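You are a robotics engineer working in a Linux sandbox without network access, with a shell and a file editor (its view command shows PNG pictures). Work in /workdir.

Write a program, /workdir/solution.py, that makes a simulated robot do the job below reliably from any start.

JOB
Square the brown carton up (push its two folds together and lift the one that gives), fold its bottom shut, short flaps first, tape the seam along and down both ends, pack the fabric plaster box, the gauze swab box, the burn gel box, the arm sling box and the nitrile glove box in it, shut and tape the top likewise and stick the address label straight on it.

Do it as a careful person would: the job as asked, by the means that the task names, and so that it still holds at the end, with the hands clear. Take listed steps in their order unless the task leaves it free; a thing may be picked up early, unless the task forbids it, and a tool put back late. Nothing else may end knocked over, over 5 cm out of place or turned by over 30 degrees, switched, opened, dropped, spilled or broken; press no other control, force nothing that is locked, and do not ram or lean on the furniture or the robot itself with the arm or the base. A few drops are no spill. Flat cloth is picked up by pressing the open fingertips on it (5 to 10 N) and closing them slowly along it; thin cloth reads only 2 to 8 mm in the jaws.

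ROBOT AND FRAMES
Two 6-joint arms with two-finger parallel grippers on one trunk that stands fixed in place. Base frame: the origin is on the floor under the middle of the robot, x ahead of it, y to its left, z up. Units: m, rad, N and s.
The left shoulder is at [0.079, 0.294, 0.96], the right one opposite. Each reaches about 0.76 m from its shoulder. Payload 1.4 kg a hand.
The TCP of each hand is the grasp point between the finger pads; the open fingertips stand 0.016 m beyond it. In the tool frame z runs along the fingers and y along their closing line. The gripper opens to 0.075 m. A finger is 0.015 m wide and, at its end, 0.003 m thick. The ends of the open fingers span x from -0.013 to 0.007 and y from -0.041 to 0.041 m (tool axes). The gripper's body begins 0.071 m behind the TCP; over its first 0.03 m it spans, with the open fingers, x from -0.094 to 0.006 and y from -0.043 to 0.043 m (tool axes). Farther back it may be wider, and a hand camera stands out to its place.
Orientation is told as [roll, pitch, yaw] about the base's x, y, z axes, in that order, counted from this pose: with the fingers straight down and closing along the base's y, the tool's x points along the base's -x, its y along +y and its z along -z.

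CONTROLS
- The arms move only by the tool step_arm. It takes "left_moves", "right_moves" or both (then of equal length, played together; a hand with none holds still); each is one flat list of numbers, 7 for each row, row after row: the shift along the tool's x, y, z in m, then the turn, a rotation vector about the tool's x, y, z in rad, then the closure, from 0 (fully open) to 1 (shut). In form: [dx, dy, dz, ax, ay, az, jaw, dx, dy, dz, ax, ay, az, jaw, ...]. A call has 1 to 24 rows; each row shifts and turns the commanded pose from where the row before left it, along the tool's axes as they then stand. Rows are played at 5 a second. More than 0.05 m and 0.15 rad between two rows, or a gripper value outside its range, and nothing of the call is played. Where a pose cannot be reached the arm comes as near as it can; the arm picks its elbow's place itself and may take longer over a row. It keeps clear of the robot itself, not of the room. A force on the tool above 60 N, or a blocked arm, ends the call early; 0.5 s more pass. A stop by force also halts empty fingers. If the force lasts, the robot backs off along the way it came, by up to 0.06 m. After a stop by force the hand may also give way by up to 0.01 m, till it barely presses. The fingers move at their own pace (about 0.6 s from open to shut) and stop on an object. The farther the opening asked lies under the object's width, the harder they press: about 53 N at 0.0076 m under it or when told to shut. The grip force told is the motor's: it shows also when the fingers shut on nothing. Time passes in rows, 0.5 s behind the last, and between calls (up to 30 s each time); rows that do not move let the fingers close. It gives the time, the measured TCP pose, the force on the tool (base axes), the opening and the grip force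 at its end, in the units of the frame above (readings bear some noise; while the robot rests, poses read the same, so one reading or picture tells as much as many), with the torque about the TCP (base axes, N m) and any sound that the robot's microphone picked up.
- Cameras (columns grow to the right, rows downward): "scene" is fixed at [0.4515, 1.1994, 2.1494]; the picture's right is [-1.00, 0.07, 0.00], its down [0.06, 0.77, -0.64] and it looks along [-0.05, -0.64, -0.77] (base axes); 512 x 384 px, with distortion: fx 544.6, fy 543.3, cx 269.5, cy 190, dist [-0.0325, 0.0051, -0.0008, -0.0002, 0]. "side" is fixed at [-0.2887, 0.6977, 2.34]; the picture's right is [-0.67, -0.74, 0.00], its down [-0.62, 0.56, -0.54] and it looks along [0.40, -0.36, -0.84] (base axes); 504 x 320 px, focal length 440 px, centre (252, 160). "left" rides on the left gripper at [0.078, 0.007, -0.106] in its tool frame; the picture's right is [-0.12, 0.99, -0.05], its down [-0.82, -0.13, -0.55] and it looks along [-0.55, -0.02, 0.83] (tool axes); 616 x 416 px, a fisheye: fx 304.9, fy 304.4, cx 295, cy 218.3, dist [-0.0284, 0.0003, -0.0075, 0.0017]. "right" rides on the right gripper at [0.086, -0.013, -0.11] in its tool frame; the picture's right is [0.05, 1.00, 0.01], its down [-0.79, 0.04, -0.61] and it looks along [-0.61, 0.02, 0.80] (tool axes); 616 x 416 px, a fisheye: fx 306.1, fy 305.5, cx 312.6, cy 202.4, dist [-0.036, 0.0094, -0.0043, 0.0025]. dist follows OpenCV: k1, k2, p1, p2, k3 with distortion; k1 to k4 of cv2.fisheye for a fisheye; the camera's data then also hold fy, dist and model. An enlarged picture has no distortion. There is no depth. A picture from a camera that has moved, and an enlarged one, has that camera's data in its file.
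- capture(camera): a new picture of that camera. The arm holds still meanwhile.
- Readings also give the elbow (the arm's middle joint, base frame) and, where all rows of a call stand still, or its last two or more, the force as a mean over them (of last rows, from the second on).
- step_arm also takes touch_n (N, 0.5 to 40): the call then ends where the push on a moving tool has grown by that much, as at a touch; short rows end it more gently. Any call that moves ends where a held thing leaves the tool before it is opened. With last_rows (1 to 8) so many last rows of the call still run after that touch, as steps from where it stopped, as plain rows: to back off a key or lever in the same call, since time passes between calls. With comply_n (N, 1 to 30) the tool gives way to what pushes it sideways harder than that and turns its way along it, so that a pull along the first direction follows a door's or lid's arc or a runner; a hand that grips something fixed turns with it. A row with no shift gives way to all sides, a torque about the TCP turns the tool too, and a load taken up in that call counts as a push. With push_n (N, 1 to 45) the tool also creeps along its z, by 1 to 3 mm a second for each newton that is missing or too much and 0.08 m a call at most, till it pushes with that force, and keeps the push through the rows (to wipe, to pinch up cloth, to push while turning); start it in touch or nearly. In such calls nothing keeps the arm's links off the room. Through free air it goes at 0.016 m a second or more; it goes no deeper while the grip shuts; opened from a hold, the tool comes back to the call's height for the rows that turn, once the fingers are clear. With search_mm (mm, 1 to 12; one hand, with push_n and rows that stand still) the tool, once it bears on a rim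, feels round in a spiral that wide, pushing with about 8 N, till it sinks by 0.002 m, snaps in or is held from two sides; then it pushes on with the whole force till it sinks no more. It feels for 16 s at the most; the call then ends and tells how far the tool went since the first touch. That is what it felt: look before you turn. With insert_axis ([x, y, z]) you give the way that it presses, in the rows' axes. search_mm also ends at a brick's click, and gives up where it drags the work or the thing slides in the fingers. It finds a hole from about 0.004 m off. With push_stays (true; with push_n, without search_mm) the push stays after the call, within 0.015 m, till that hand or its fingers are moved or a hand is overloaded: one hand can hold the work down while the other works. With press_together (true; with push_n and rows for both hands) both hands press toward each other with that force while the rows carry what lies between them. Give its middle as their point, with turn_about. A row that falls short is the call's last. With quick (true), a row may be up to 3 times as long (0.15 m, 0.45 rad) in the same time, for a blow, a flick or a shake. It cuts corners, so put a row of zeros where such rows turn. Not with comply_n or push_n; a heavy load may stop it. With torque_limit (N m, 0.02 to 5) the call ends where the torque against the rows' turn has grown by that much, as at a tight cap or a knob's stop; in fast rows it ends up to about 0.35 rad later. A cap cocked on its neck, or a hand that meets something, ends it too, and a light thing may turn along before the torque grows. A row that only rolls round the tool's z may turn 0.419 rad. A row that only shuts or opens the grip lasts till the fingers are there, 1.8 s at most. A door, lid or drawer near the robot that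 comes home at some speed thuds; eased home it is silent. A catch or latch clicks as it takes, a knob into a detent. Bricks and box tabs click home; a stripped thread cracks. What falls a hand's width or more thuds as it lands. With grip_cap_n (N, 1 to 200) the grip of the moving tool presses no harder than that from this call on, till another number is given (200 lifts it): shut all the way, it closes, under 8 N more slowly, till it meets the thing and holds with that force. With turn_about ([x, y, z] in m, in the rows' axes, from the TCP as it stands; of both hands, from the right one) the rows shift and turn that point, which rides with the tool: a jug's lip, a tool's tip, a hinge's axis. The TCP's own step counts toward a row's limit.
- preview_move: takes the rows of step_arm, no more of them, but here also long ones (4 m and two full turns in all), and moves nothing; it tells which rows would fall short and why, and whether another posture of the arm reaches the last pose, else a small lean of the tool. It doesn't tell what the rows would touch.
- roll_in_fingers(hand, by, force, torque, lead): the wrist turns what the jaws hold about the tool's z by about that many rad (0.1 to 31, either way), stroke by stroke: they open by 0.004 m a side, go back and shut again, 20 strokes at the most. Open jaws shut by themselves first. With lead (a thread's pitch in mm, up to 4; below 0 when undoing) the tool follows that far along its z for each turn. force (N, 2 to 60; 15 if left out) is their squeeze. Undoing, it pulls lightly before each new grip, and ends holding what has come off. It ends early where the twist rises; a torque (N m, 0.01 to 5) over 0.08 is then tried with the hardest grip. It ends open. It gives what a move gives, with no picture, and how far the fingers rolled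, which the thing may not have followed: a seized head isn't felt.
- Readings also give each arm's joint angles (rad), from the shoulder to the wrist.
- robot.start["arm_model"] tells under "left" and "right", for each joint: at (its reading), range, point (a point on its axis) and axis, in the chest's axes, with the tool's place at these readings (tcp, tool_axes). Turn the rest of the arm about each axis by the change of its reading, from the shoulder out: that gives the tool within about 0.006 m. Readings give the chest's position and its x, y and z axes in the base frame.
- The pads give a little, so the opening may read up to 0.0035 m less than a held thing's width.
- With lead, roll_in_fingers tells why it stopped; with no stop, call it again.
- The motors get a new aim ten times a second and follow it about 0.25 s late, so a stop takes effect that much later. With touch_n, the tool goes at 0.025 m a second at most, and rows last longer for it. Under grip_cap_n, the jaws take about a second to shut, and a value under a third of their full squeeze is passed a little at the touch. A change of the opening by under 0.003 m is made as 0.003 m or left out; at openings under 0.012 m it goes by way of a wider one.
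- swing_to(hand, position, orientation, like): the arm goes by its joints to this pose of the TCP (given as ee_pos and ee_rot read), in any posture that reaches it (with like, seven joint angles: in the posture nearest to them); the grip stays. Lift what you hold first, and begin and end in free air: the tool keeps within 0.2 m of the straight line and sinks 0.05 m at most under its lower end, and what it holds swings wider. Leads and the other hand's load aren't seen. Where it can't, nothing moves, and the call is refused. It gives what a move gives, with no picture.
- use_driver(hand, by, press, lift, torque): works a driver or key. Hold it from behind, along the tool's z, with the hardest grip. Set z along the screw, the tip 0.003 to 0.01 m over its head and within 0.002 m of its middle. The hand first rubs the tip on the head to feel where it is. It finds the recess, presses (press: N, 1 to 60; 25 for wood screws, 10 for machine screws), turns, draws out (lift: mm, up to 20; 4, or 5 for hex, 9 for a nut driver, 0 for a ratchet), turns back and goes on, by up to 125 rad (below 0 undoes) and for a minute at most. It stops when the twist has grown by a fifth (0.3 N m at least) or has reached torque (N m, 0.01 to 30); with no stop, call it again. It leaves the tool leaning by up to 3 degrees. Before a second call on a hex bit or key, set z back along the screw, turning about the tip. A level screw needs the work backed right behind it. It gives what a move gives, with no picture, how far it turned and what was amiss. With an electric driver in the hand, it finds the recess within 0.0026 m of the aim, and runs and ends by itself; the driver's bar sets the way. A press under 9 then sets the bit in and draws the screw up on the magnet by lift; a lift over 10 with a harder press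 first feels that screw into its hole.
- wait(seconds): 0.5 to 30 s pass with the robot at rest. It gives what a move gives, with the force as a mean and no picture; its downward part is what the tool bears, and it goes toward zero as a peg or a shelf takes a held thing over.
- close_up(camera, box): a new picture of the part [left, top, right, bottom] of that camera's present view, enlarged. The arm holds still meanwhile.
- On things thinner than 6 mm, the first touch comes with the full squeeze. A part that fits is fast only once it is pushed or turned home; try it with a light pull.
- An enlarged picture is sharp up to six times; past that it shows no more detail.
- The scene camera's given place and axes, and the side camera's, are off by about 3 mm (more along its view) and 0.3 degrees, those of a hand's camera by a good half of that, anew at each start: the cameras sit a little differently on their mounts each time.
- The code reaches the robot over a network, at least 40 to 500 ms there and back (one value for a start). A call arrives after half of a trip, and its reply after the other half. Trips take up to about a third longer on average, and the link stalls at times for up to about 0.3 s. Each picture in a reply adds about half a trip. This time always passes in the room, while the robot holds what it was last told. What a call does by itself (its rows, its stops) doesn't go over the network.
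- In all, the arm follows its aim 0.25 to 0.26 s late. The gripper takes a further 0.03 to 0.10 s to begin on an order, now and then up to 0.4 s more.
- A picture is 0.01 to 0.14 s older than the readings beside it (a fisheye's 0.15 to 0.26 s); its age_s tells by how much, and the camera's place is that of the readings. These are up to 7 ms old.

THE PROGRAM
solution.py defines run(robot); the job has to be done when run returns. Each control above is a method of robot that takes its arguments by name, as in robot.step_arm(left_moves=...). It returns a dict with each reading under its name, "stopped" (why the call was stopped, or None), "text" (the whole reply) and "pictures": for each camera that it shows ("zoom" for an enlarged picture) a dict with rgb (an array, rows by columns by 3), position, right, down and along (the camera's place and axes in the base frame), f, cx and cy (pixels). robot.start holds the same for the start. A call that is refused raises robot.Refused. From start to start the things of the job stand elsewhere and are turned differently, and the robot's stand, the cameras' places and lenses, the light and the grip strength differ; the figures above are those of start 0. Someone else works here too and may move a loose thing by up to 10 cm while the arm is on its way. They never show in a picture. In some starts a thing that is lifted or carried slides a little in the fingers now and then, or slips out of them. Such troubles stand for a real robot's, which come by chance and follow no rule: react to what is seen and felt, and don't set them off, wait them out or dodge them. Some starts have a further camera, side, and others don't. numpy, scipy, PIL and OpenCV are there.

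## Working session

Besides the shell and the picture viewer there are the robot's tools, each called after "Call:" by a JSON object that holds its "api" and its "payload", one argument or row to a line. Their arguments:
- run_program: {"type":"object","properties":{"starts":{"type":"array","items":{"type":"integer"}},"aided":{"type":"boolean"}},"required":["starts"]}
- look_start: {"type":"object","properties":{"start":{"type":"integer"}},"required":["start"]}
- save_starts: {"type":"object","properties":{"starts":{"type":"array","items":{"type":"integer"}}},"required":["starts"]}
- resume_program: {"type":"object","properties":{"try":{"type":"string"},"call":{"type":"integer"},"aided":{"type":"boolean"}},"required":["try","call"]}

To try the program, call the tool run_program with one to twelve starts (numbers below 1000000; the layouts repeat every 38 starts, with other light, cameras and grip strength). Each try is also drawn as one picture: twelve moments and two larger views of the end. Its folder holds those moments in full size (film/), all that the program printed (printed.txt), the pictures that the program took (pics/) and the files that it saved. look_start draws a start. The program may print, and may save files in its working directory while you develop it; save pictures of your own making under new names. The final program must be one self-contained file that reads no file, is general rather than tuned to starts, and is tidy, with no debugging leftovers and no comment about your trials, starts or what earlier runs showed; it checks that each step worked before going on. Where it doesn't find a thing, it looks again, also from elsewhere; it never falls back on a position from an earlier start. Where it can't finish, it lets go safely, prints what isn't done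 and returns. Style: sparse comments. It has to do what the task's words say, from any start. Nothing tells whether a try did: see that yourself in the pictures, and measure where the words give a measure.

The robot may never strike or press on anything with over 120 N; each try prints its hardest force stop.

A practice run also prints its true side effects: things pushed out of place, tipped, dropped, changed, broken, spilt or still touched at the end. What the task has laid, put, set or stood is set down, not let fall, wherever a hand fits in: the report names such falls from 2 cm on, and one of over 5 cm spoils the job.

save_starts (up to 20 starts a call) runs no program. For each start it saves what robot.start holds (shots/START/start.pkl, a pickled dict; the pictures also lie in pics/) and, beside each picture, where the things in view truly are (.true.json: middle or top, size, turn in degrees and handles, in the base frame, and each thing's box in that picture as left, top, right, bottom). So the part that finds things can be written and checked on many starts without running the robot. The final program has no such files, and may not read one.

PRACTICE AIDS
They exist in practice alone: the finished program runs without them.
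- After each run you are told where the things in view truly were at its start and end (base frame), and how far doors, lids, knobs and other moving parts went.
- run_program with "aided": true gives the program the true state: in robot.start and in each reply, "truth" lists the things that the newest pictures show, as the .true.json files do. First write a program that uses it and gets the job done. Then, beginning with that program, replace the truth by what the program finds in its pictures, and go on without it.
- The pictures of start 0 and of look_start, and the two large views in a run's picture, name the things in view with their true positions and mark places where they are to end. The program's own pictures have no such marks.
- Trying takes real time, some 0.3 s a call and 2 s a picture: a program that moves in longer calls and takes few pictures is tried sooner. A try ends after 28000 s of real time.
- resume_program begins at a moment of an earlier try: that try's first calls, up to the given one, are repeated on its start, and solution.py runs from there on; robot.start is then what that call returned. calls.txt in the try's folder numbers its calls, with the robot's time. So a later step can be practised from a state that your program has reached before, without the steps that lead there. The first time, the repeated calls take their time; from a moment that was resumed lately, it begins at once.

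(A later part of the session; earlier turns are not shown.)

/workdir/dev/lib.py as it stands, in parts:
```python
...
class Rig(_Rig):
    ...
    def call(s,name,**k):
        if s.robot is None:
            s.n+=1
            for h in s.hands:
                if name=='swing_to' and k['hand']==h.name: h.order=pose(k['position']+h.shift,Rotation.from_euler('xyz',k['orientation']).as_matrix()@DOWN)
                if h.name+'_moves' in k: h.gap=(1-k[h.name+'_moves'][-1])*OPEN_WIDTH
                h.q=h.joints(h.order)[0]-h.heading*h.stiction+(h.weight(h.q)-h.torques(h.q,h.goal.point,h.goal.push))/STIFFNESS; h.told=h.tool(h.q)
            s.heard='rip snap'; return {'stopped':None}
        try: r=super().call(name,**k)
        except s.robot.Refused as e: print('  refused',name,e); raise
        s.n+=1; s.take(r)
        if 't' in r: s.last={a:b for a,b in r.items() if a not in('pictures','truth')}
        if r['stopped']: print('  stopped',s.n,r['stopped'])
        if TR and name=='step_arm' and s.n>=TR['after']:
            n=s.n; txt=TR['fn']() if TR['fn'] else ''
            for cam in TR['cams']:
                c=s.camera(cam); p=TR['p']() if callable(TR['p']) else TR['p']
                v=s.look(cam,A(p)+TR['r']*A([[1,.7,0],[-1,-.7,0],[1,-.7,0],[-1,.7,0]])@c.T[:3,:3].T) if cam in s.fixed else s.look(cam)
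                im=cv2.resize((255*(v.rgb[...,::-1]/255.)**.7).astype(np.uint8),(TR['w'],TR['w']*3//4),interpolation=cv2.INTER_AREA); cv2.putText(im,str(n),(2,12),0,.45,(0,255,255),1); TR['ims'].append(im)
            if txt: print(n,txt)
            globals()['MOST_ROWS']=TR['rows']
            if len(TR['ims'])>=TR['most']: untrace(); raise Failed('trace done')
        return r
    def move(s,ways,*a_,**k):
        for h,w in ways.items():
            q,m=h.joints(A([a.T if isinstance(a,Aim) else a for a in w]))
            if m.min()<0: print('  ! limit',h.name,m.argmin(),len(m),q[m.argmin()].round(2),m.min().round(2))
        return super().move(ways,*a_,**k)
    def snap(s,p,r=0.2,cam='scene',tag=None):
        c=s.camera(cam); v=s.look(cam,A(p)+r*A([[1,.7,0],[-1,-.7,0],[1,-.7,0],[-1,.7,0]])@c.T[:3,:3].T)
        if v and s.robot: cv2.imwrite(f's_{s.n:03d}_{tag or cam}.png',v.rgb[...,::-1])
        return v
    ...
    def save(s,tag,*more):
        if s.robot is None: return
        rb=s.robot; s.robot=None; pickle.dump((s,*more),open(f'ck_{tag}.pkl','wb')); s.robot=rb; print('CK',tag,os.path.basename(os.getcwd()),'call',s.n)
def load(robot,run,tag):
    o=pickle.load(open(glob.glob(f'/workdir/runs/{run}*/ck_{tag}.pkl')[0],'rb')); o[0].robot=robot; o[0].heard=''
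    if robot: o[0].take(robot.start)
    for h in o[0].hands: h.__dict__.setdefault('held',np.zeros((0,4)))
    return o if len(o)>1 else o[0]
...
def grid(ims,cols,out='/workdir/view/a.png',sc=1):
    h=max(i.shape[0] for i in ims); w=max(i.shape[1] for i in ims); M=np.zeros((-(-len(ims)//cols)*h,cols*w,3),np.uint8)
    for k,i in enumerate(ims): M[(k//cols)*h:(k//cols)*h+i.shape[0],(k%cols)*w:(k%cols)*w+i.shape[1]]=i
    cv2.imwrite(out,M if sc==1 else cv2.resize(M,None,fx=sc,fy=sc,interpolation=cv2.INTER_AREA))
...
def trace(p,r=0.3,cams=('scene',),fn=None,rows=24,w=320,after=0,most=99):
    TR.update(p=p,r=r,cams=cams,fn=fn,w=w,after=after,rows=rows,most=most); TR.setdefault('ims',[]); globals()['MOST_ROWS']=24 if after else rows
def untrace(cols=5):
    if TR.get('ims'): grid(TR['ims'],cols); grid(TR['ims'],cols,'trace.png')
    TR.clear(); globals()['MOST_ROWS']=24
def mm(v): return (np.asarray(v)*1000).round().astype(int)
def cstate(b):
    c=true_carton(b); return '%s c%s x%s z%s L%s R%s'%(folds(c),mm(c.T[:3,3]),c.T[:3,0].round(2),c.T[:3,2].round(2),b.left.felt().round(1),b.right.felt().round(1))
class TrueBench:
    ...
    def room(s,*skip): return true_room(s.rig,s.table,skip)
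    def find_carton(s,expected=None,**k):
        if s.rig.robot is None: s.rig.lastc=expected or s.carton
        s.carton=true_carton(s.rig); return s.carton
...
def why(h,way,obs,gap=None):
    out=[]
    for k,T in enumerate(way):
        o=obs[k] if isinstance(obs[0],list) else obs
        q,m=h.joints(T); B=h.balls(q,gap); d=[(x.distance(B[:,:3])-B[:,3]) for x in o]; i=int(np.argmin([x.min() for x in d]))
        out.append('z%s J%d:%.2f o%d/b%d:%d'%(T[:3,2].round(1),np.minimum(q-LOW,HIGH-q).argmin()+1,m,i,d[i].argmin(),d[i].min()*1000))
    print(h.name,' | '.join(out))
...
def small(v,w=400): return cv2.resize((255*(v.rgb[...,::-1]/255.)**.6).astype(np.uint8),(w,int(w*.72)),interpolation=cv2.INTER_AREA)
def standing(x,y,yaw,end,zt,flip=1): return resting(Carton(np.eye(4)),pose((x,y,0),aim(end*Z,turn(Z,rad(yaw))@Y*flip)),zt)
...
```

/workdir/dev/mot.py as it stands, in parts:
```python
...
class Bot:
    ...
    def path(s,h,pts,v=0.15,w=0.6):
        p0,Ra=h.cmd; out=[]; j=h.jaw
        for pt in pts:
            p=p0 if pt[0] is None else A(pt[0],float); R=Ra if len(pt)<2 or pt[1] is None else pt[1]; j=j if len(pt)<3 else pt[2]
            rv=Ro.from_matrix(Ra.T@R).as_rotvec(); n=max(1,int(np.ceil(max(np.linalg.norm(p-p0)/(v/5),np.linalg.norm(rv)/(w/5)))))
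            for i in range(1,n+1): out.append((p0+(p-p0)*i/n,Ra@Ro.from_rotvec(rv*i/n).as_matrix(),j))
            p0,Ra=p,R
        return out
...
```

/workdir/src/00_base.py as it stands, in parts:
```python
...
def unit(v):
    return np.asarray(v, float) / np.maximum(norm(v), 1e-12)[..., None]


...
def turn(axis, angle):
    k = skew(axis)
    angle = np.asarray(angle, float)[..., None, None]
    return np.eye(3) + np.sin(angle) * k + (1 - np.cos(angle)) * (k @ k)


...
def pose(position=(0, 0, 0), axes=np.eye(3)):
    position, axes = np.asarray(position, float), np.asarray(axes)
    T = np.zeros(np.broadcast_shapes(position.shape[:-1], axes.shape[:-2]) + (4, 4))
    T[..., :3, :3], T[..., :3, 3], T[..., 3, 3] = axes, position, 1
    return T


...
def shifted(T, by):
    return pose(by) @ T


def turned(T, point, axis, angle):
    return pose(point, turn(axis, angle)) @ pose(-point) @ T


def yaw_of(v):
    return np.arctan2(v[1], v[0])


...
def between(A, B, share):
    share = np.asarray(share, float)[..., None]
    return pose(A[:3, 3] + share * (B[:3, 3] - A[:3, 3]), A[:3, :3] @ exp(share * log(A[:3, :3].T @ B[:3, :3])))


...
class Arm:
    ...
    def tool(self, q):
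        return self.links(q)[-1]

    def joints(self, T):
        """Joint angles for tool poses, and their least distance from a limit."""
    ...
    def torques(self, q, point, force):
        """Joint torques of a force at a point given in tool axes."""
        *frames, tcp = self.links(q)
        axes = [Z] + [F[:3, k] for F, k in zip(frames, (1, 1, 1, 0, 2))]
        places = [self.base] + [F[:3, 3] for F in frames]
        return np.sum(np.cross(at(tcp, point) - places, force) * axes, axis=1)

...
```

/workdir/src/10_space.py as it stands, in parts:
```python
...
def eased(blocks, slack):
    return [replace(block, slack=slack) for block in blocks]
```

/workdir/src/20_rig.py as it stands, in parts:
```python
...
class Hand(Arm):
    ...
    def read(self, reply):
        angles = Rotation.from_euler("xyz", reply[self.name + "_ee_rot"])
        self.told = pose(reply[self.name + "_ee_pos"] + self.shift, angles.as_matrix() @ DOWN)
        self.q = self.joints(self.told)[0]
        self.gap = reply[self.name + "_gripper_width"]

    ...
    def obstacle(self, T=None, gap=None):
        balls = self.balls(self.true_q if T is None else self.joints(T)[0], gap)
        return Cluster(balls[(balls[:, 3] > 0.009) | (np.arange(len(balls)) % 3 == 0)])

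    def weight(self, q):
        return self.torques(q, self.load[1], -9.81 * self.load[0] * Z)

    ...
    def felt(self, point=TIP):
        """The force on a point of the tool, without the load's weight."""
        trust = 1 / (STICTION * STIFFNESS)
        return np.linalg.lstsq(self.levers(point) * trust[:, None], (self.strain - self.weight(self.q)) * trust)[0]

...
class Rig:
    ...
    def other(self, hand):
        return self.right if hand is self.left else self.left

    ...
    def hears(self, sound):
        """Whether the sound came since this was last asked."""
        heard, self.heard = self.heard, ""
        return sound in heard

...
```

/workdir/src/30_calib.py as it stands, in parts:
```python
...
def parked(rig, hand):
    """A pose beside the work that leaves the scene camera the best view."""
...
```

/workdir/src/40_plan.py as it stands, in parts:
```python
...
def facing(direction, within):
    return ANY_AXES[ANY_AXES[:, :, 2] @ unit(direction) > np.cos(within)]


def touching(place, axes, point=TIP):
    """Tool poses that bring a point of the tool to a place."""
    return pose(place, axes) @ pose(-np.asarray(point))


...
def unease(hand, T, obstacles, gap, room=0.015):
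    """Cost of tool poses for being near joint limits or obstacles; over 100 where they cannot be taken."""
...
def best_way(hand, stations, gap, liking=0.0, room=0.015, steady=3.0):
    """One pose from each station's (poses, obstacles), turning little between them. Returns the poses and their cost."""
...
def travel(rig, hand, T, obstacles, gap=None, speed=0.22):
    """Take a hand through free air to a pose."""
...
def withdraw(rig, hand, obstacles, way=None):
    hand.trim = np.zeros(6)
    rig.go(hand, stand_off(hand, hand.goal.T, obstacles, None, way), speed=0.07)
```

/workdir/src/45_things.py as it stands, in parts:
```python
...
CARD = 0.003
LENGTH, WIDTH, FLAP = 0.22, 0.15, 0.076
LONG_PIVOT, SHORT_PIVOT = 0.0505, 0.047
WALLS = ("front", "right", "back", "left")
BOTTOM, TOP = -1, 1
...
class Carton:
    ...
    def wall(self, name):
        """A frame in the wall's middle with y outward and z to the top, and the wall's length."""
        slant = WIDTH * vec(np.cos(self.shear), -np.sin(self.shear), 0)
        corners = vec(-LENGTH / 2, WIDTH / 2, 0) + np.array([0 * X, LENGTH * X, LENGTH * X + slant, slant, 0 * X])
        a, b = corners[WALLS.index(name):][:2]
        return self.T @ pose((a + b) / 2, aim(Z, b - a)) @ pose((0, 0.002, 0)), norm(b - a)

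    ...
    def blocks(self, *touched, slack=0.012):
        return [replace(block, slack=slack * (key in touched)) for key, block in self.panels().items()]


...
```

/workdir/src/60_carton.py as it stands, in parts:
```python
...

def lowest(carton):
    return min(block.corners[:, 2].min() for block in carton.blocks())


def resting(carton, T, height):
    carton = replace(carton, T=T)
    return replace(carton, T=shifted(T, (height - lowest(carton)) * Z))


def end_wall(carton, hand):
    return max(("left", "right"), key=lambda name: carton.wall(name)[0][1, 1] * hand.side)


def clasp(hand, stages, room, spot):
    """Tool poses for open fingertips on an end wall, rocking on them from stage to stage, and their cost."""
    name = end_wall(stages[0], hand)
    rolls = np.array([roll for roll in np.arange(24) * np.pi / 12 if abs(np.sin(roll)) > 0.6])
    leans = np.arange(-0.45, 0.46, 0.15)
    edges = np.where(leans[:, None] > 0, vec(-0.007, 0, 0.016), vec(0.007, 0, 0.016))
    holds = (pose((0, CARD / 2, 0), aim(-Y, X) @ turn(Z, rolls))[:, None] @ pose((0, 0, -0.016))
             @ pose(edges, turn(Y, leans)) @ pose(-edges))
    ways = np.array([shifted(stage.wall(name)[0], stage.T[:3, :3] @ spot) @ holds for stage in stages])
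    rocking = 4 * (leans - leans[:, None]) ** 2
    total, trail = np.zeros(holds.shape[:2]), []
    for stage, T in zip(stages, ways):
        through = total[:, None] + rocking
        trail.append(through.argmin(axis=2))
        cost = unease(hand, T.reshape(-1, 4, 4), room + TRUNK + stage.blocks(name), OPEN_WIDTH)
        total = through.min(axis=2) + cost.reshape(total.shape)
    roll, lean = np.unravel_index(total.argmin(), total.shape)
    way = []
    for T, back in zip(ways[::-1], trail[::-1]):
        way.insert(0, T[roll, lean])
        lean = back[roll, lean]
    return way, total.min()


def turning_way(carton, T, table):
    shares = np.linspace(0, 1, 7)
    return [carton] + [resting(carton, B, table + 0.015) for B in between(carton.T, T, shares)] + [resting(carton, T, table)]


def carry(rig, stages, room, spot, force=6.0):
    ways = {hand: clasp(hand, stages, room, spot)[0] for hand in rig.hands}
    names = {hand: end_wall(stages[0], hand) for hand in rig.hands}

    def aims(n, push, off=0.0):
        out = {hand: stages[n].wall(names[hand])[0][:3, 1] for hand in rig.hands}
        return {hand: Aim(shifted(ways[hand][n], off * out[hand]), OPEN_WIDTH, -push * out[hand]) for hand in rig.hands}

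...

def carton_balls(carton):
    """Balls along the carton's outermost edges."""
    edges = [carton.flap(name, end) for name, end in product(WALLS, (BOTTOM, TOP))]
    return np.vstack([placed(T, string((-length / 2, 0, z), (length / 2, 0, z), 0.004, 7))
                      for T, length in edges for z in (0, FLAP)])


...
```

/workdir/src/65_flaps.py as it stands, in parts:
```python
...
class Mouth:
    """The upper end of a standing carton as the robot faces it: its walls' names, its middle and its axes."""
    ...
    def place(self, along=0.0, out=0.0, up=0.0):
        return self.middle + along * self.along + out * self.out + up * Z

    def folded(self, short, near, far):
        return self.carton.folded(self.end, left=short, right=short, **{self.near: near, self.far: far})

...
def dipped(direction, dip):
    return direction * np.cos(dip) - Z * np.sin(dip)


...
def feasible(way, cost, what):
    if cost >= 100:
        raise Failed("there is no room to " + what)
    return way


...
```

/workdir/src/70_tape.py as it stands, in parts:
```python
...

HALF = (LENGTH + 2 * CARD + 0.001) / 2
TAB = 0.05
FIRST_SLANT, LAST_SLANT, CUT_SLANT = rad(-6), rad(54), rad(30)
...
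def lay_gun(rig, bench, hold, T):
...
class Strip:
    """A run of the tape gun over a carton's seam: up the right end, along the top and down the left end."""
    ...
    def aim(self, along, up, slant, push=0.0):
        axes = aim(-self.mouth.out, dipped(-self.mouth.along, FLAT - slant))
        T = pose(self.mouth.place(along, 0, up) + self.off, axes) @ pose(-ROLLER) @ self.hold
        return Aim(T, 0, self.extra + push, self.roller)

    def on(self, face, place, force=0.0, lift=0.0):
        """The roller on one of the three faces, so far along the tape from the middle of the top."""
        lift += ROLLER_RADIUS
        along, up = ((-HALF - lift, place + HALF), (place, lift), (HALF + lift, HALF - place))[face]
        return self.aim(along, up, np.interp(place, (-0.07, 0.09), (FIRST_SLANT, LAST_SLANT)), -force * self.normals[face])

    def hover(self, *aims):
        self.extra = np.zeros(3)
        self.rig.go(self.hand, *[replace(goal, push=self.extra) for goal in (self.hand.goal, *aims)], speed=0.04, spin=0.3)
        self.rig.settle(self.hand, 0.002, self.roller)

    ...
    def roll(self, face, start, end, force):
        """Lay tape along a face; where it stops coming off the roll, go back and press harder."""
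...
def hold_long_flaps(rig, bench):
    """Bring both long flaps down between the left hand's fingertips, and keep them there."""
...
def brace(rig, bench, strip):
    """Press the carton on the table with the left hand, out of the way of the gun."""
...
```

```bash
cd /workdir && cat > solution.py <<'E'
import sys; sys.path.insert(0,'/workdir/dev')
from lib import *
def run(robot):
    b,w,G,g0=load(robot,'065_start30','gun'); L,R=b.hands; room=w.room('red tape gun'); ims=[]
    S=Strip(b,Mouth(w.carton),G)
    def st(tag): print(tag,cstate(b),mm(L.miss)); ims.append(small(b.snap(S.mouth.place(.02),.2)))
    pr=Strip.press
    def press(s,face,place,force):
        r=pr(s,face,place,force); m=s.mouth; F=np.column_stack([m.along,m.out,Z]); print(mm(place),force,mm((at(R.T,s.roller)-m.middle)@F),(R.felt(s.roller)@s.normals[face]).round(1),'RIP' if r else ''); return r
    Strip.press=press
    travel(b,R,S.on(0,-HALF-TAB,lift=.04).T,room+w.carton.blocks(),speed=.15)
    hold_long_flaps(b,w); st('held')
    S=Strip(b,Mouth(w.find_carton(S.mouth.folded(FLAT,FLAT,FLAT))),G); b.save('held',w,G,g0)
    S.hover(S.on(0,-HALF-TAB,lift=.004))
    print(S.roll(0,-HALF-TAB,-HALF-.008,5)); st('wall')
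    S.hover(S.aim(-HALF-.014,.008,FIRST_SLANT),S.aim(-HALF-.006,.017,FIRST_SLANT),S.on(1,-HALF+.011,lift=.004))
    print(S.roll(1,-HALF+.011,-.04,6)); st('top')
    b.go(L,L.goal.T); withdraw(b,L,room+w.carton.blocks(),way=Z+S.mouth.along); travel(b,L,parked(b,L),room+w.carton.blocks())
    print(S.roll(1,-.04,HALF-.011,7)); st('top')
    brace(b,w,S); st('brace')
    S.hover(S.on(1,HALF-.011,lift=.004),S.aim(HALF+.008,.016,LAST_SLANT),S.aim(HALF+.017,.006,LAST_SLANT),S.on(2,HALF+.01,lift=.004))
    print(S.roll(2,HALF+.01,HALF+TAB,5)); st('wall'); b.save('end',w,G,g0,S.off)
    for a in(45,38,30,22): b.go(R,S.aim(HALF+.012,-TAB,rad(a),-5*S.mouth.along),speed=.03,spin=.3); print(a,b.hears('snap'))
    st('cut')
    S.hover(S.aim(HALF+.05,-.03,CUT_SLANT)); st('off')
    grid(ims,4)
E
dev/dry | grep -v "RIP"
```

```text
held sh=88 bb=51 fb=38 lb=87 rb=88 c[402 -70 870] x[-0.62  0.78  0.  ] z[-0.  0. -1.] L[-1.3  0.9 15.8] R[0. 0. 0.] [ 3 -1  2]
True
wall sh=88 bb=90 fb=90 lb=90 rb=90 c[402 -70 870] x[-0.62  0.78  0.  ] z[-0.  0. -1.] L[-1.2  0.6 16. ] R[ 8.6 -1.7  0.4] [-1  4 -2]
True
top sh=88 bb=90 fb=90 lb=90 rb=90 c[402 -70 870] x[-0.62  0.78  0.  ] z[-0.  0. -1.] L[-1.2  0.6 16. ] R[-1.9 -1.1  5.2] [-1  4 -2]
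True
top sh=88 bb=90 fb=90 lb=90 rb=90 c[402 -70 870] x[-0.62  0.78  0.  ] z[-0.  0. -1.] L[-0.  0.  0.] R[-2.4 -0.9  4.9] [0 0 0]Traceback (most recent call last):
  File "<string>", line 1, in <module>
    import sys; sys.path.insert(0,'/workdir'); import solution; solution.run(None)
                                                                ~~~~~~~~~~~~^^^^^^
  File "/workdir/solution.py", line 20, in run
    brace(b,w,S); st('brace')
    ~~~~~^^^^^^^
  File "/workdir/src/70_tape.py", line 112, in brace
    T = feasible(T[cost.argmin()], cost.min(), "hold the carton")
  File "/workdir/src/65_flaps.py", line 46, in feasible
    raise Failed("there is no room to " + what)
lib.Failed: there is no room to hold the carton
```

```bash
cd /workdir && python3 - <<'E'
s=open('dev/lib.py').read()
s=s.replace("""                h.q=h.joints(h.order)[0]-h.heading*h.stiction+(h.weight(h.q)-h.torques(h.q,h.goal.point,h.goal.push))/STIFFNESS; h.told=h.tool(h.q)
""","")
s=s.replace("""        return super().move(ways,*a_,**k)
""","""        r=super().move(ways,*a_,**k); s.ideal(); return r
    def swing(s,h,T): r=super().swing(h,T); s.ideal(); return r
    def ideal(s):
        for h in s.hands*(s.robot is None):
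            q=h.joints(h.goal.T)[0]; h.q=h.joints(h.order)[0]-h.heading*h.stiction+(h.weight(q)-h.torques(q,h.goal.point,h.goal.push))/STIFFNESS; h.told=h.tool(h.q)
""")
open('dev/lib.py','w').write(s)
E
dev/dry | tail -22
```

```text
92 7.0 [92  0 12] 7.1 RIP
98 7.0 [98  0 12] 7.1 RIP
103 7.0 [103   0  12] 7.1 RIP
True
top sh=88 bb=90 fb=90 lb=90 rb=90 c[402 -70 870] x[-0.62  0.78  0.  ] z[-0.  0. -1.] L[-0.  0.  0.] R[-0.7 -2.2  4.6] [0 0 0]
brace sh=88 bb=90 fb=90 lb=90 rb=90 c[402 -70 870] x[-0.62  0.78  0.  ] z[-0.  0. -1.] L[ 0. -0. 18.] R[-0.7 -2.2  4.6] [0 0 0]
124 5.0 [126   0 -10] 4.9 RIP
132 5.0 [126   0 -19] 4.9 RIP
138 5.0 [126   0 -25] 4.9 RIP
145 5.0 [126   0 -31] 4.9 RIP
151 5.0 [126   0 -37] 4.9 RIP
157 5.0 [126   0 -43] 4.9 RIP
163 5.0 [126   0 -49] 4.9 RIP
164 5.0 [126   0 -50] 4.9 RIP
True
wall sh=88 bb=90 fb=90 lb=90 rb=90 c[402 -70 870] x[-0.62  0.78  0.  ] z[-0.  0. -1.] L[ 0. -0. 18.] R[-2.6  5.2  1.6] [0 0 0]
45 True
38 True
30 True
22 True
cut sh=88 bb=90 fb=90 lb=90 rb=90 c[402 -70 870] x[-0.62  0.78  0.  ] z[-0.  0. -1.] L[ 0. -0. 18.] R[-1.3  6.7  0.9] [0 0 0]
off sh=88 bb=90 fb=90 lb=90 rb=90 c[402 -70 870] x[-0.62  0.78  0.  ] z[-0.  0. -1.] L[ 0. -0. 18.] R[ 0.1  0.3 -0. ] [0 0 0]
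```

Call:
{"api": "resume_program", "payload": {
  "try": "065_start30",
  "call": 299,
  "aided": true
}}

```text
start 30: the program ran to its end; ended at 441 s after 108 calls; force stops 0; side effects: rc carton front bottom is still touched; rc gun is still touched; picture: runs/066_start30/film.png
truly, at the start (base frame, m): brown carton middle [0.361, -0.005, 0.746], turned -88.0 degrees; fabric plaster box middle [0.604, -0.515, 0.756], turned -148.0 degrees; brown carton inside top [0.317, -0.007, 0.823], turned -88.0 degrees; gauze swab box middle [0.336, 0.217, 0.762], turned -99.0 degrees; burn gel box middle [0.359, 0.325, 0.758], turned -162.0 degrees; arm sling box middle [0.453, 0.254, 0.758], turned -43.0 degrees; nitrile glove box middle [0.254, -0.473, 0.759], turned 69.0 degrees; address label middle [0.66, 0.171, 0.819], turned -98.0 degrees; red tape gun middle [0.393, -0.344, 0.773], turned -47.0 degrees; brown carton right bottom flap middle [0.282, -0.192, 0.748], turned to -0.0 degrees (shut 90.0, open 0.0); brown carton right wall middle [0.367, -0.19, 0.748], turned to 2.0 degrees (shut 90.0, open 0.0); brown carton back bottom flap middle [0.277, -0.157, 0.754], turned to 0.0 degrees (shut 90.0, open 0.0); brown carton back wall middle [0.366, -0.155, 0.754], turned to 178.0 degrees (shut 90.0, open 0.0); brown carton back top flap middle [0.455, -0.152, 0.754], turned to 0.0 degrees (shut 90.0, open 0.0)
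truly, at the end (base frame, m): brown carton middle [0.457, -0.024, 0.87], turned 129.0 degrees; fabric plaster box middle [0.604, -0.515, 0.756], turned -148.0 degrees; brown carton inside top [0.398, -0.072, 0.915], turned 129.0 degrees; gauze swab box middle [0.334, 0.222, 0.762], turned -98.0 degrees; burn gel box middle [0.359, 0.325, 0.758], turned -162.0 degrees; arm sling box middle [0.453, 0.254, 0.758], turned -43.0 degrees; nitrile glove box middle [0.254, -0.473, 0.759], turned 69.0 degrees; address label middle [0.66, 0.171, 0.819], turned -98.0 degrees; brown carton front bottom flap middle [0.428, -0.048, 0.92], turned to 90.3 degrees (shut 90.0, open 0.0); brown carton right bottom flap middle [0.349, -0.014, 0.917], turned to 90.0 degrees (shut 90.0, open 0.0); red tape gun middle [0.274, 0.082, 1.041], turned -52.0 degrees; brown carton back bottom flap middle [0.365, -0.094, 0.921], turned to 90.3 degrees (shut 90.0, open 0.0); brown carton right wall middle [0.326, 0.016, 0.87], turned to 88.4 degrees (shut 90.0, open 0.0); brown carton left bottom flap middle [0.444, -0.127, 0.917], turned to 90.0 degrees (shut 90.0, open 0.0); brown carton back wall middle [0.336, -0.118, 0.87], turned to 91.6 degrees (shut 90.0, open 0.0); brown carton front top flap middle [0.457, -0.024, 0.781], turned to 0.7 degrees (shut 90.0, open 0.0)
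truly, parts that move: brown carton right bottom flap turns from 90 (shut) to 0 (open) degrees: -0 at the start, -0 to 139.6 on the way, 90 at the end; brown carton right wall turns from 90 (shut) to 0 (open) degrees: 2 at the start, 2 to 88.8 on the way, 88.4 at the end; brown carton back bottom flap turns from 90 (shut) to 0 (open) degrees: 0 at the start, -1.5 to 90.4 on the way, 90.3 at the end; brown carton back wall turns from 90 (shut) to 0 (open) degrees: 178 at the start, 91.2 to 178 on the way, 91.6 at the end; brown carton back top flap turns from 90 (shut) to 0 (open) degrees: 0 at the start, 0 to 1 on the way, 1 at the end; brown carton left bottom flap turns from 90 (shut) to 0 (open) degrees: -0 at the start, -0 to 135 on the way, 90 at the end; brown carton front bottom flap turns from 90 (shut) to 0 (open) degrees: 1 at the start, -1.5 to 90.3 on the way, 90.3 at the end; brown carton left wall turns from 90 (shut) to 0 (open) degrees: 86.4 at the start, 85.6 to 88.8 on the way, 88.4 at the end
held sh=88 bb=90 fb=88 lb=90 rb=90 c[396 -73 870] x[-0.63  0.78 -0.  ] z[ 0.  0. -1.] L[ 0.7  1.2 16. ] R[-0.7 -0.5  1.1] [ 0  0 -4]
CK held 066_start30 call 318
-164 5.0 [-129    2  -49] 5.6 RIP
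-154 5.0 [-129    0  -45] 5.4 
-148 5.0 [-129   -2  -39] 5.3 RIP
-142 5.0 [-129   -2  -32] 5.4 
-136 5.0 [-129   -2  -26] 5.4 
-130 5.0 [-129   -1  -19] 5.3 RIP
-124 5.0 [-129   -1  -12] 5.3 
-122 5.0 [-129    0   -9] 5.3 
True
wall sh=88 bb=90 fb=88 lb=90 rb=90 c[396 -73 870] x[-0.63  0.78 -0.  ] z[ 0.  0. -1.] L[ 0.7  1.2 16. ] R[ 7.1 -3.4  1.1] [ 0  0 -4]
-103 6.0 [-107   -1   12] 7.1 RIP
-94 6.0 [-106    2   12] 6.9 
-85 6.0 [-103    3   13] 5.2 
-76 6.0 [-83   1  13] 6.1 RIP
-70 6.0 [-72  -1  13] 6.3 RIP
-64 6.0 [-65  -1  13] 7.2 
-58 6.0 [-58  -3  13] 7.4 
-52 6.0 [-53  -1  13] 7.3 RIP
-46 6.0 [-49  -1  13] 7.5 
-40 6.0 [-44  -1  13] 6.5 
True
top sh=88 bb=90 fb=90 lb=90 rb=90 c[394 -75 870] x[-0.63  0.78 -0.  ] z[ 0. -0. -1.] L[ 0.6  0.8 15.8] R[-0.6 -1.3  5.1] [ 2  2 -3]
-40 7.0 [-43   0  13] 7.1 
-31 7.0 [-33  -1  13] 8.0 RIP
-22 7.0 [-24   0  13] 7.8 
-13 7.0 [-14   1  14] 7.9 RIP
-4 7.0 [-6  0 14] 7.8 
5 7.0 [ 2  1 13] 7.8 RIP
14 7.0 [10  1 13] 6.9 
23 7.0 [18 -1 14] 7.8 RIP
32 7.0 [29  1 14] 6.7 
41 7.0 [39  1 14] 6.9 RIP
50 7.0 [48  0 14] 7.1 
59 7.0 [55  0 15] 6.6 RIP
68 7.0 [64  0 15] 6.6 
74 7.0 [72 -1 15] 6.9 RIP
80 7.0 [74 -1 15] 6.3 
86 7.0 [83  0 15] 6.3 
92 7.0 [88  1 15] 5.7 
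98 7.0 [94  1 15] 6.5 RIP
103 7.0 [100   0  15] 6.7 
True
top sh=88 bb=90 fb=90 lb=90 rb=90 c[397 -72 870] x[-0.63  0.78 -0.  ] z[ 0. -0. -1.] L[ 0. -0. -1.] R[-1.1 -2.9  4. ] [0 3 1]
brace sh=88 bb=90 fb=90 lb=90 rb=90 c[397 -72 870] x[-0.63  0.78 -0.  ] z[-0. -0. -1.] L[ 0.3 -2.9 19. ] R[-1.1 -2.9  4. ] [ 1  5 -3]
124 5.0 [128   2  -9] 6.2 RIP
132 5.0 [128   1 -17] 5.8 
138 5.0 [128   1 -22] 5.1 RIP
145 5.0 [128   1 -28] 4.9 
151 5.0 [128   1 -34] 5.2 
157 5.0 [129   1 -40] 5.4 RIP
163 5.0 [128   1 -46] 5.2 
164 5.0 [128   0 -47] 5.4 
True
wall sh=88 bb=90 fb=90 lb=90 rb=90 c[397 -72 870] x[-0.63  0.78 -0.  ] z[-0. -0. -1.] L[ 0.3 -2.8 19.1] R[-2.9  5.5  1.4] [ 1  5 -3]
CK end 066_start30 call 395
45 False
  SOUND 397 heard snap
38 True
30 False
22 False
cut sh=88 bb=90 fb=90 lb=90 rb=90 c[398 -73 870] x[-0.63  0.77  0.  ] z[-0. -0. -1.] L[ 0.3 -2.7 19.1] R[-4.8  4.6  3.2] [ 1  5 -3]
off sh=88 bb=90 fb=90 lb=90 rb=90 c[398 -73 870] x[-0.63  0.77  0.  ] z[-0. -0. -1.] L[ 0.3 -2.7 19. ] R[-0.5 -0.2 -0. ] [ 0  5 -3]
```

View /workdir/view/a.png

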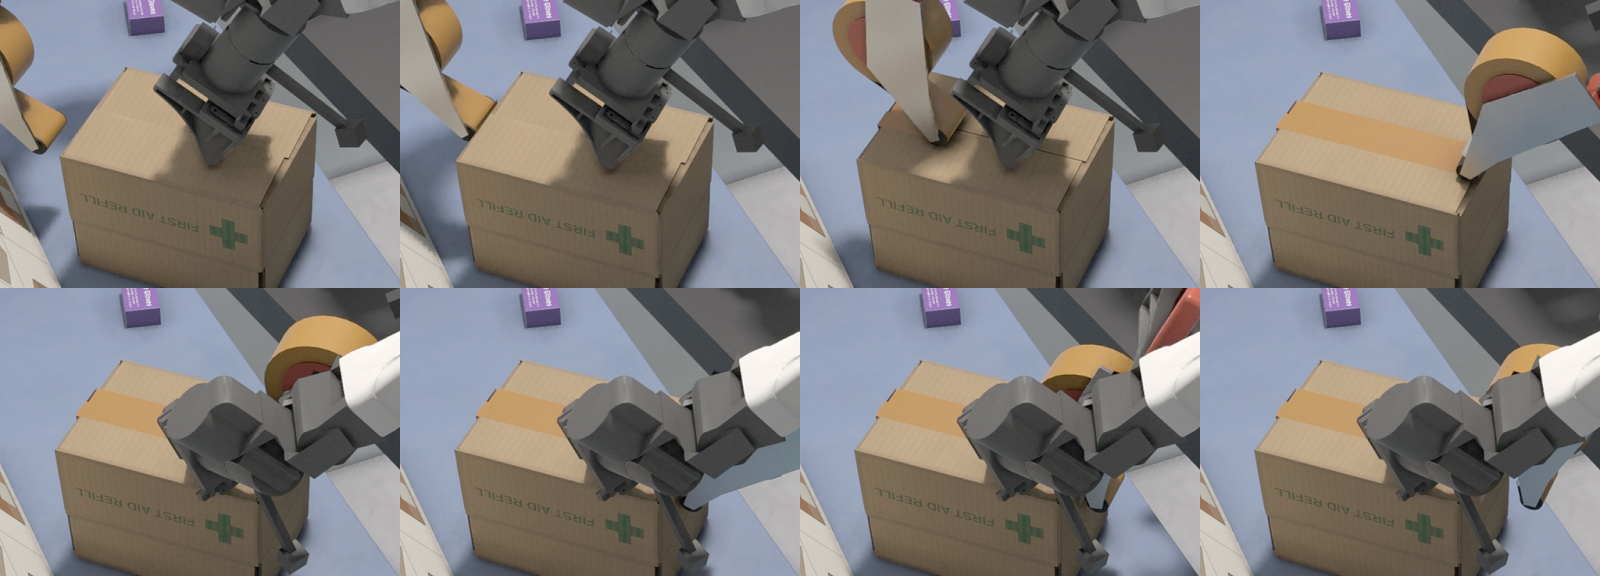

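```bash
cd /workdir
cat >> src/70_tape.py <<'E'


def let_go_of_top(rig, bench, way):
    obstacles = bench.room("red tape gun") + bench.carton.blocks()
    rig.go(rig.left, rig.left.goal.T)
    withdraw(rig, rig.left, obstacles + [rig.right.obstacle()], way=way)
    travel(rig, rig.left, rig.left.tool(ASIDE), obstacles)


def tape_seam(rig, bench, hold):
    strip = Strip(rig, Mouth(bench.carton), hold)
    travel(rig, rig.right, strip.on(0, -HALF - TAB, lift=0.04).T, bench.room("red tape gun") + bench.carton.blocks(), speed=0.15)
    hold_long_flaps(rig, bench)
    mouth = strip.mouth = Mouth(bench.find_carton(strip.mouth.folded(FLAT, FLAT, FLAT)))
    strip.hover(strip.on(0, -HALF - TAB, lift=0.004))
    strip.roll(0, -HALF - TAB, -HALF - 0.008, 5)
    strip.hover(strip.aim(-HALF - 0.014, 0.008, FIRST_SLANT), strip.aim(-HALF - 0.006, 0.017, FIRST_SLANT),
                strip.on(1, 0.012 - HALF, lift=0.004))
    strip.roll(1, 0.012 - HALF, -0.04, 6)
    let_go_of_top(rig, bench, Z + mouth.along)
    strip.roll(1, -0.04, HALF - 0.011, 7)
    brace(rig, bench, strip)
    strip.hover(strip.on(1, HALF - 0.011, lift=0.004), strip.aim(HALF + 0.008, 0.016, LAST_SLANT),
                strip.aim(HALF + 0.017, 0.006, LAST_SLANT), strip.on(2, HALF + 0.01, lift=0.004))
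    strip.roll(2, HALF + 0.01, HALF + TAB, 5)
    for slant in np.linspace(LAST_SLANT, CUT_SLANT, 5)[1:]:
        rig.go(rig.right, strip.aim(HALF + ROLLER_RADIUS, -TAB, slant, -5 * mouth.along), speed=0.03, spin=0.3)
        if rig.hears("snap"):
            break
    strip.hover(strip.aim(HALF + 0.035, -0.04, rad(45)))
    let_go_of_top(rig, bench, Z + mouth.out)
E
sed -i 's/^TAB = 0.05$/TAB = 0.053\nASIDE = vec(1.2, 0.6, 1.2, 1.1, 0, 0)/' src/70_tape.py
cat > dev/t.py <<'E'
import sys; sys.path.insert(0,'/workdir/dev')
from lib import *
b,w,G,g0=load(None,'065_start30','gun'); L,R=b.hands; zt=.742; room=w.room()[:1]
for step in 'AB':
  for sgn in (1,-1):
    print(step,sgn,'y .07,0,-.07,-.14; yaw -10,0,10,20,30')
    for x in (.54,.48,.42,.36):
        row=[]
        for yaw in (-10,0,10,20,30):
            r=[]
            for y in (.07,0,-.07,-.14):
                c=standing(x,y,yaw,BOTTOM,zt); d=Mouth(c).along
                if step=='B': c=resting(c,turned(c.T,c.T[:3,3],d,sgn*FLAT),zt)
                st=turning_way(c,turned(c.T,c.T[:3,3],d,sgn*FLAT),zt)
                k=[clasp(h,st,room,np.zeros(3))[1] for h in b.hands]
                r.append('%2d'%max(k) if max(k)<100 else ''.join(n if v>=100 else '.' for n,v in zip('LR',k)))
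            row.append(' '.join(r))
        print(x,' | '.join(row),flush=True)
E
time python3 dev/t.py
```

```text
A 1 y .07,0,-.07,-.14; yaw -10,0,10,20,30
0.54 LR LR LR .R | LR LR .R .R | LR .R .R .R | .R .R .R .R | .R .R .R .R
0.48 LR LR LR .R | LR LR .R .R | .R .R .R .R | .R .R .R .R | .R .R .R .R
0.42 LR LR LR .R | LR .R .R .R | .R .R .R .R | .R .R .R .R | .R .R .R .R
0.36 LR LR .R .R | LR .R .R .R | .R .R .R .R | LR .R .R .R | LR LR .R .R
A -1 y .07,0,-.07,-.14; yaw -10,0,10,20,30
0.54 LR LR .R .R | .R .R .R .R | .R .R .R .R | .R .R .R .R | .R .R .R .R
0.48 LR .R .R .R | .R .R .R .R | .R .R .R .R | .R .R .R .R | LR .R .R .R
0.42 LR .R .R .R | .R .R .R .R | .R .R .R .R | LR LR .R .R | LR LR LR .R
0.36 .R .R .R .R | .R .R .R .R | .R LR LR .R | LR LR LR LR | LR LR LR LR
B 1 y .07,0,-.07,-.14; yaw -10,0,10,20,30
0.54 LR LR .R .R | .R .R .R .R | .R .R .R .R | .R .R .R .R | .R .R .R .R
0.48 LR .R .R .R | .R .R .R .R | .R .R .R .R | .R .R .R .R | LR .R .R .R
0.42 LR .R .R .R | .R .R .R .R | .R .R .R .R | LR LR .R .R | LR LR LR .R
0.36 .R .R .R .R | .R .R .R .R | .R LR LR .R | LR LR LR LR | LR LR LR LR
B -1 y .07,0,-.07,-.14; yaw -10,0,10,20,30
0.54 LR LR LR .R | LR LR .R .R | LR .R .R .R | .R .R .R .R | .R .R .R .R
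0.48 LR LR LR .R | LR LR .R .R | .R .R .R .R | .R .R .R .R | .R .R .R .R
0.42 LR LR LR .R | LR .R .R .R | .R .R .R .R | .R .R .R .R | .R .R .R .R
0.36 LR LR .R .R | LR .R .R .R | .R .R .R .R | LR .R .R .R | LR LR .R .R
real	0m21.050s
user	0m21.107s
sys	0m0.088s
```

```bash
cd /workdir && sed -i "s/zt=.742; room/zt=.742; R.held=L.held; room/; s/for step in 'AB'/for step in 'A'/" dev/t.py && python3 dev/t.py
```

```text
A 1 y .07,0,-.07,-.14; yaw -10,0,10,20,30
0.54 L. L. LR .R | L. LR .R .R | LR .R .R .R | .R .R .R .R | .R .R .R .R
0.48 L. L. L. .R | L. LR .R .R | .R .R .R .R | .R .R .R .R | .R .R .R .R
0.42 L. L. L. .R | L. 12 .R .R | .R .R .R .R | .R .R .R .R | .R .R .R .R
0.36 L. L. 12 .R | L. 11 .R .R | 11 .R .R .R | LR .R .R .R | LR LR .R .R
A -1 y .07,0,-.07,-.14; yaw -10,0,10,20,30
0.54 L. L.  5  5 |  5  4  4 .R |  5 .R .R .R | .R .R .R .R | .R .R .R .R
0.48 L.  8  5  6 |  7  5  6 .R |  5  8 .R .R | .R .R .R .R | LR .R .R .R
0.42 L. 10  6  6 |  8  6  8 .R |  7 10 .R .R | L. LR .R .R | LR LR LR .R
0.36 .R .R  9  7 | 10 11 10  8 | 10 L. L. .R | L. LR LR LR | LR LR LR LR
```

```bash
cd /workdir && python3 - <<'E'
s=open('src/60_carton.py').read()
s=s.replace("rolls = np.array([roll for roll in np.arange(24) * np.pi / 12 if abs(np.sin(roll)) > 0.6])","rolls = np.arange(36) * np.pi / 18")
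s=s.replace("np.arange(-0.45, 0.46, 0.15)\n    edges","np.linspace(-0.5, 0.5, 7)\n    edges")
s=s.replace("OPEN_WIDTH","CLASP_WIDTH").replace("def lowest(","CLASP_WIDTH = 0.055\n\n\ndef lowest(")
open('src/60_carton.py','w').write(s)
E
sed -i "s/for sgn in (1,-1)/for sgn in (1,)/; s/for step in 'A'/for step in 'AB'/" dev/t.py; python3 dev/t.py
```

```text
A 1 y .07,0,-.07,-.14; yaw -10,0,10,20,30
0.54 L. L.  4  4 |  4  3  4 .R |  4  8 .R .R | .R .R .R .R | .R .R .R .R
0.48 L.  4  3  4 |  3  3  4 .R |  3  4  8 .R | .R .R .R .R | .R .R .R .R
0.42  6  4  3  3 |  4  3  4  6 |  3  4  5 .R |  4  5 .R .R | .R .R .R .R
0.36  4  5  4  4 |  4  3  4  4 |  3  5  4  6 |  5  6 .R .R | L. .R .R .R
B 1 y .07,0,-.07,-.14; yaw -10,0,10,20,30
0.54 L. L.  4  4 |  5  3  4 .R |  4 14 .R .R | .R .R .R .R | .R .R .R .R
0.48 L.  5  4  4 |  4  3  4 .R |  4  5 .R .R | .R .R .R .R | .R .R .R .R
0.42 L.  4  4  3 |  4  4  4  7 |  4  4 .R .R |  5 .R .R .R | .R .R .R .R
0.36  6  5  4  4 |  4  4  4  5 |  4  5  5 .R |  4  6 .R .R | LR LR .R .R
```

```bash
cd /workdir && python3 - <<'E'
s=open('src/60_carton.py').read()
a=s.index("def end_wall("); b=s.index("def carton_balls(")
s=s[:a]+'''def end_wall(carton, hand):
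    return max(("left", "right"), key=lambda name: carton.wall(name)[0][1, 1] * hand.side)


def wall_clasp(hand, stages, room):
    """Open fingertips on an end wall, rocking on them from stage to stage: the poses, the spot held, and their cost."""
    name = end_wall(stages[0], hand)
    leans = np.linspace(-0.5, 0.5, 7)
    edges = np.where(leans[:, None] > 0, vec(-0.007, 0, 0.016), vec(0.007, 0, 0.016))
    holds = (pose((0, CARD / 2, 0), aim(-Y, X) @ turn(Z, np.arange(36) * np.pi / 18))[:, None] @ pose((0, 0, -0.016))
             @ pose(edges, turn(Y, leans)) @ pose(-edges))
    ways = np.array([stage.wall(name)[0] @ holds for stage in stages])
    rocking = 4 * (leans - leans[:, None]) ** 2
    total, trail = np.zeros(holds.shape[:2]), []
    for stage, T in zip(stages, ways):
        through = total[:, None] + rocking
        trail.append(through.argmin(axis=2))
        cost = unease(hand, T.reshape(-1, 4, 4), room + TRUNK + stage.blocks(name), CLASP_WIDTH)
        total = through.min(axis=2) + cost.reshape(total.shape) + leans ** 2
    roll, lean = np.unravel_index(total.argmin(), total.shape)
    way = []
    for T, back in zip(ways[::-1], trail[::-1]):
        way.insert(0, T[roll, lean])
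        lean = back[roll, lean]
    return way, at(inv(stages[0].T), stages[0].wall(name)[0][:3, 3]), total.min()


def corner_clasp(hand, stages, room):
    """The same for fingertips astride an upright edge: the far left one or the near right one."""
    mouth = Mouth(stages[0])
    corner = mouth.place(hand.side * HALF, hand.side * HALF_WIDTH, -0.045)
    inward = -hand.side * unit(mouth.along + mouth.out)
    holds = inv(stages[0].T) @ np.array([touching(corner + inward * CLASP_WIDTH / 2, aim(dipped(inward, dip), flip * Z))
                                         for dip, flip in product(np.arange(0, 1.2, 0.15), (1, -1))])
    cost = sum(unease(hand, stage.T @ holds, room + TRUNK + eased(stage.blocks(), 0.008), CLASP_WIDTH) for stage in stages)
    return [stage.T @ holds[cost.argmin()] for stage in stages], at(inv(stages[0].T), corner), cost.min()


def turning_way(carton, T, table, lift):
    shares = np.linspace(0, 1, 7)
    return [carton] + [resting(carton, B, table + lift) for B in between(carton.T, T, shares)] + [resting(carton, T, table)]


def carry(rig, bench, stages, clasp, force):
    """Take the carton through its stages between both hands."""
    room = bench.room()
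    plans = {hand: clasp(hand, stages, room) for hand in rig.hands}

    def move(n, *steps, **how):
        ways = {}
        for hand, (way, spot, _) in plans.items():
            out = unit(stages[n].T[:3, :3] @ (spot - plans[rig.other(hand)][1]))
            ways[hand] = [Aim(shifted(way[n], off * out), CLASP_WIDTH, -push * out) for push, off in steps]
        return rig.move(ways, **how) if how else ways

    for hand, (near,) in move(0, (0, 0.025)).items():
        travel(rig, hand, feasible(near.T, plans[hand][2], "clasp the carton"), room + stages[0].blocks(), CLASP_WIDTH)
    move(0, (0, 0), (force, 0), speed=0.04)
    for n in range(1, len(stages)):
        move(n, (force, 0), speed=0.08, spin=0.35)
    move(-1, (0, 0), (0, 0.025), speed=0.04)
    bench.find_carton(stages[-1])


'''+s[b:]
open('src/60_carton.py','w').write(s)
s=open('src/70_tape.py').read().replace("HALF = (LENGTH + 2 * CARD + 0.001) / 2\n",""); open('src/70_tape.py','w').write(s)
s=open('src/45_things.py').read().replace("LONG_PIVOT, SHORT","HALF, HALF_WIDTH = 0.1135, 0.0785\nLONG_PIVOT, SHORT",1); open('src/45_things.py','w').write(s)
E
cat > solution.py <<'E'
import sys; sys.path.insert(0,'/workdir/dev')
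from lib import *
def run(robot):
    b,w,G,g0=load(robot,'065_start30','gun'); L,R=b.hands
    tape_seam(b,w,G); lay_gun(b,w,G,w.gun); print(w.gun[:3,3],np.degrees(yaw_of(w.gun[:3,0])))
    c=w.find_carton(w.carton); print(b.T['red tape gun']); b.save('taped',w,G,g0)
    trace(lambda:w.carton.T[:3,3],.3,fn=lambda:cstate(b),w=260)
    carry(b,w,turning_way(c,standing(.39,-.03,-3,BOTTOM,w.table).T,w.table,0),corner_clasp,2.5)
    for k in range(2):
        c=w.carton; carry(b,w,turning_way(c,turned(c.T,c.T[:3,3],c.T[:3,0],FLAT),w.table,.012),wall_clasp,7)
    untrace(7); b.save('upright',w,G,g0)
E
dev/dry | grep -v sh=
```

```text
[ 0.391 -0.374  0.775] -61.188733853924695
{'name': 'red tape gun', 'centre': [0.393, -0.375, 0.834], 'size': [0.307, 0.125, 0.058], 'yaw': -62.0, 'tilt': 0, 'foot_top_z': [0.804, 0.863], 'handles': [[0.333, -0.301, 0.834]]}Traceback (most recent call last):
  File "<string>", line 1, in <module>
    import sys; sys.path.insert(0,'/workdir'); import solution; solution.run(None)
                                                                ~~~~~~~~~~~~^^^^^^
  File "/workdir/solution.py", line 8, in run
    carry(b,w,turning_way(c,standing(.39,-.03,-3,BOTTOM,w.table).T,w.table,0),corner_clasp,2.5)
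    ~~~~~^^^^^^^^^^^^^^^^^^^^^^^^^^^^^^^^^^^^^^^^^^^^^^^^^^^^^^^^^^^^^^^^^^^^^^^^^^^^^^^^^^^^^^
  File "/workdir/src/60_carton.py", line 73, in carry
    travel(rig, hand, feasible(near.T, plans[hand][2], "clasp the carton"), room + stages[0].blocks(), CLASP_WIDTH)
                      ~~~~~~~~^^^^^^^^^^^^^^^^^^^^^^^^^^^^^^^^^^^^^^^^^^^^
  File "/workdir/src/65_flaps.py", line 46, in feasible
    raise Failed("there is no room to " + what)
lib.Failed: there is no room to clasp the carton
```

```bash
cd /workdir && cat > dev/t.py <<'E'
import sys; sys.path.insert(0,'/workdir/dev')
from lib import *
b,w,G,g0=load(None,'065_start30','gun'); L,R=b.hands; zt=.742; R.held=L.held; room=w.room()[:1]
for x in (.54,.48,.42,.36):
    row=[]
    for yaw in (-10,0,15,30,45):
        r=[]
        for y in (.07,0,-.07,-.14):
            k=[corner_clasp(h,[standing(x,y,yaw,BOTTOM,zt)],room)[2] for h in b.hands]
            r.append('%2d'%(max(k)*10) if max(k)<9.9 else ''.join(n if v>=9.9 else '.' for n,v in zip('LR',k)))
        row.append(' '.join(r))
    print(x,' | '.join(row),flush=True)
c=standing(.4,-.03,0,BOTTOM,zt)
for h in b.hands: why(h,corner_clasp(h,[c],room)[0],room+TRUNK+c.blocks(),.055)
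E
python3 dev/t.py
```

```text
0.54 L. L. L. L. | L. L. L. L. | L. L. L. L. | L. L. L. L. | 13 11 13 .R
0.48 L. L. L. L. | L. L. L. L. | L. L. L. L. | 12 12 12 11 | 13 10 13 11
0.42 L. L. L. L. | L. L. L. L. | 19 14 13 17 | 11 12 11 11 | 12 10 13 12
0.36 LR LR LR LR | L. L. L. L. | 16 20 20 10 | 12 12 10 13 | 13 10 12 11
left z[-0.7 -0.7  0. ] J4:-1.14 o0/b105:-8
right z[ 0.6  0.6 -0.6] J3:0.32 o9/b4:-3
```

```bash
cd /workdir && python3 - <<'E'
s=open('src/60_carton.py').read()
a=s.index("def corner_clasp("); b=s.index("def turning_way(")
s=s[:a]+'''def couple(hand, stages, room):
    """The same for shut fingers that swivel a standing carton clockwise by pushing on its end walls."""
    mouth, name = Mouth(stages[0]), end_wall(stages[0], hand)
    spot = at(inv(stages[0].T), mouth.place(hand.side * (HALF + 0.002), hand.side * 0.052, -0.05))
    way, cost = best_way(hand, [(touching(at(stage.T, spot), facing(-stage.wall(name)[0][:3, 1], 1.15)),
                                 room + TRUNK + stage.blocks(name, slack=0.006)) for stage in stages], 0, room=0.008)
    return way, spot, cost


'''+s[b:]
a=s.index("def carry("); b=s.index("def carton_balls(")
s=s[:a]+s[a:b].replace("CLASP_WIDTH","gap").replace("clasp, force)","clasp, gap, force)")+s[b:]
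open('src/60_carton.py','w').write(s)
E
sed -i 's/corner_clasp,2.5/couple,0,.6/; s/wall_clasp,7/wall_clasp,CLASP_WIDTH,7/; s/standing(.39,-.03,-3/standing(.39,-.045,-6/' solution.py; dev/dry | grep -v sh=
```

```text
[ 0.391 -0.374  0.775] -61.188733853924695
{'name': 'red tape gun', 'centre': [0.393, -0.375, 0.834], 'size': [0.307, 0.125, 0.058], 'yaw': -62.0, 'tilt': 0, 'foot_top_z': [0.804, 0.863], 'handles': [[0.333, -0.301, 0.834]]}Traceback (most recent call last):
  File "<string>", line 1, in <module>
    import sys; sys.path.insert(0,'/workdir'); import solution; solution.run(None)
                                                                ~~~~~~~~~~~~^^^^^^
  File "/workdir/solution.py", line 10, in run
    c=w.carton; carry(b,w,turning_way(c,turned(c.T,c.T[:3,3],c.T[:3,0],FLAT),w.table,.012),wall_clasp,CLASP_WIDTH,7)
                ~~~~~^^^^^^^^^^^^^^^^^^^^^^^^^^^^^^^^^^^^^^^^^^^^^^^^^^^^^^^^^^^^^^^^^^^^^^^^^^^^^^^^^^^^^^^^^^^^^^^
  File "/workdir/src/60_carton.py", line 71, in carry
    travel(rig, hand, feasible(near.T, plans[hand][2], "clasp the carton"), room + stages[0].blocks(), gap)
                      ~~~~~~~~^^^^^^^^^^^^^^^^^^^^^^^^^^^^^^^^^^^^^^^^^^^^
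  File "/workdir/src/65_flaps.py", line 46, in feasible
    raise Failed("there is no room to " + what)
lib.Failed: there is no room to clasp the carton
```

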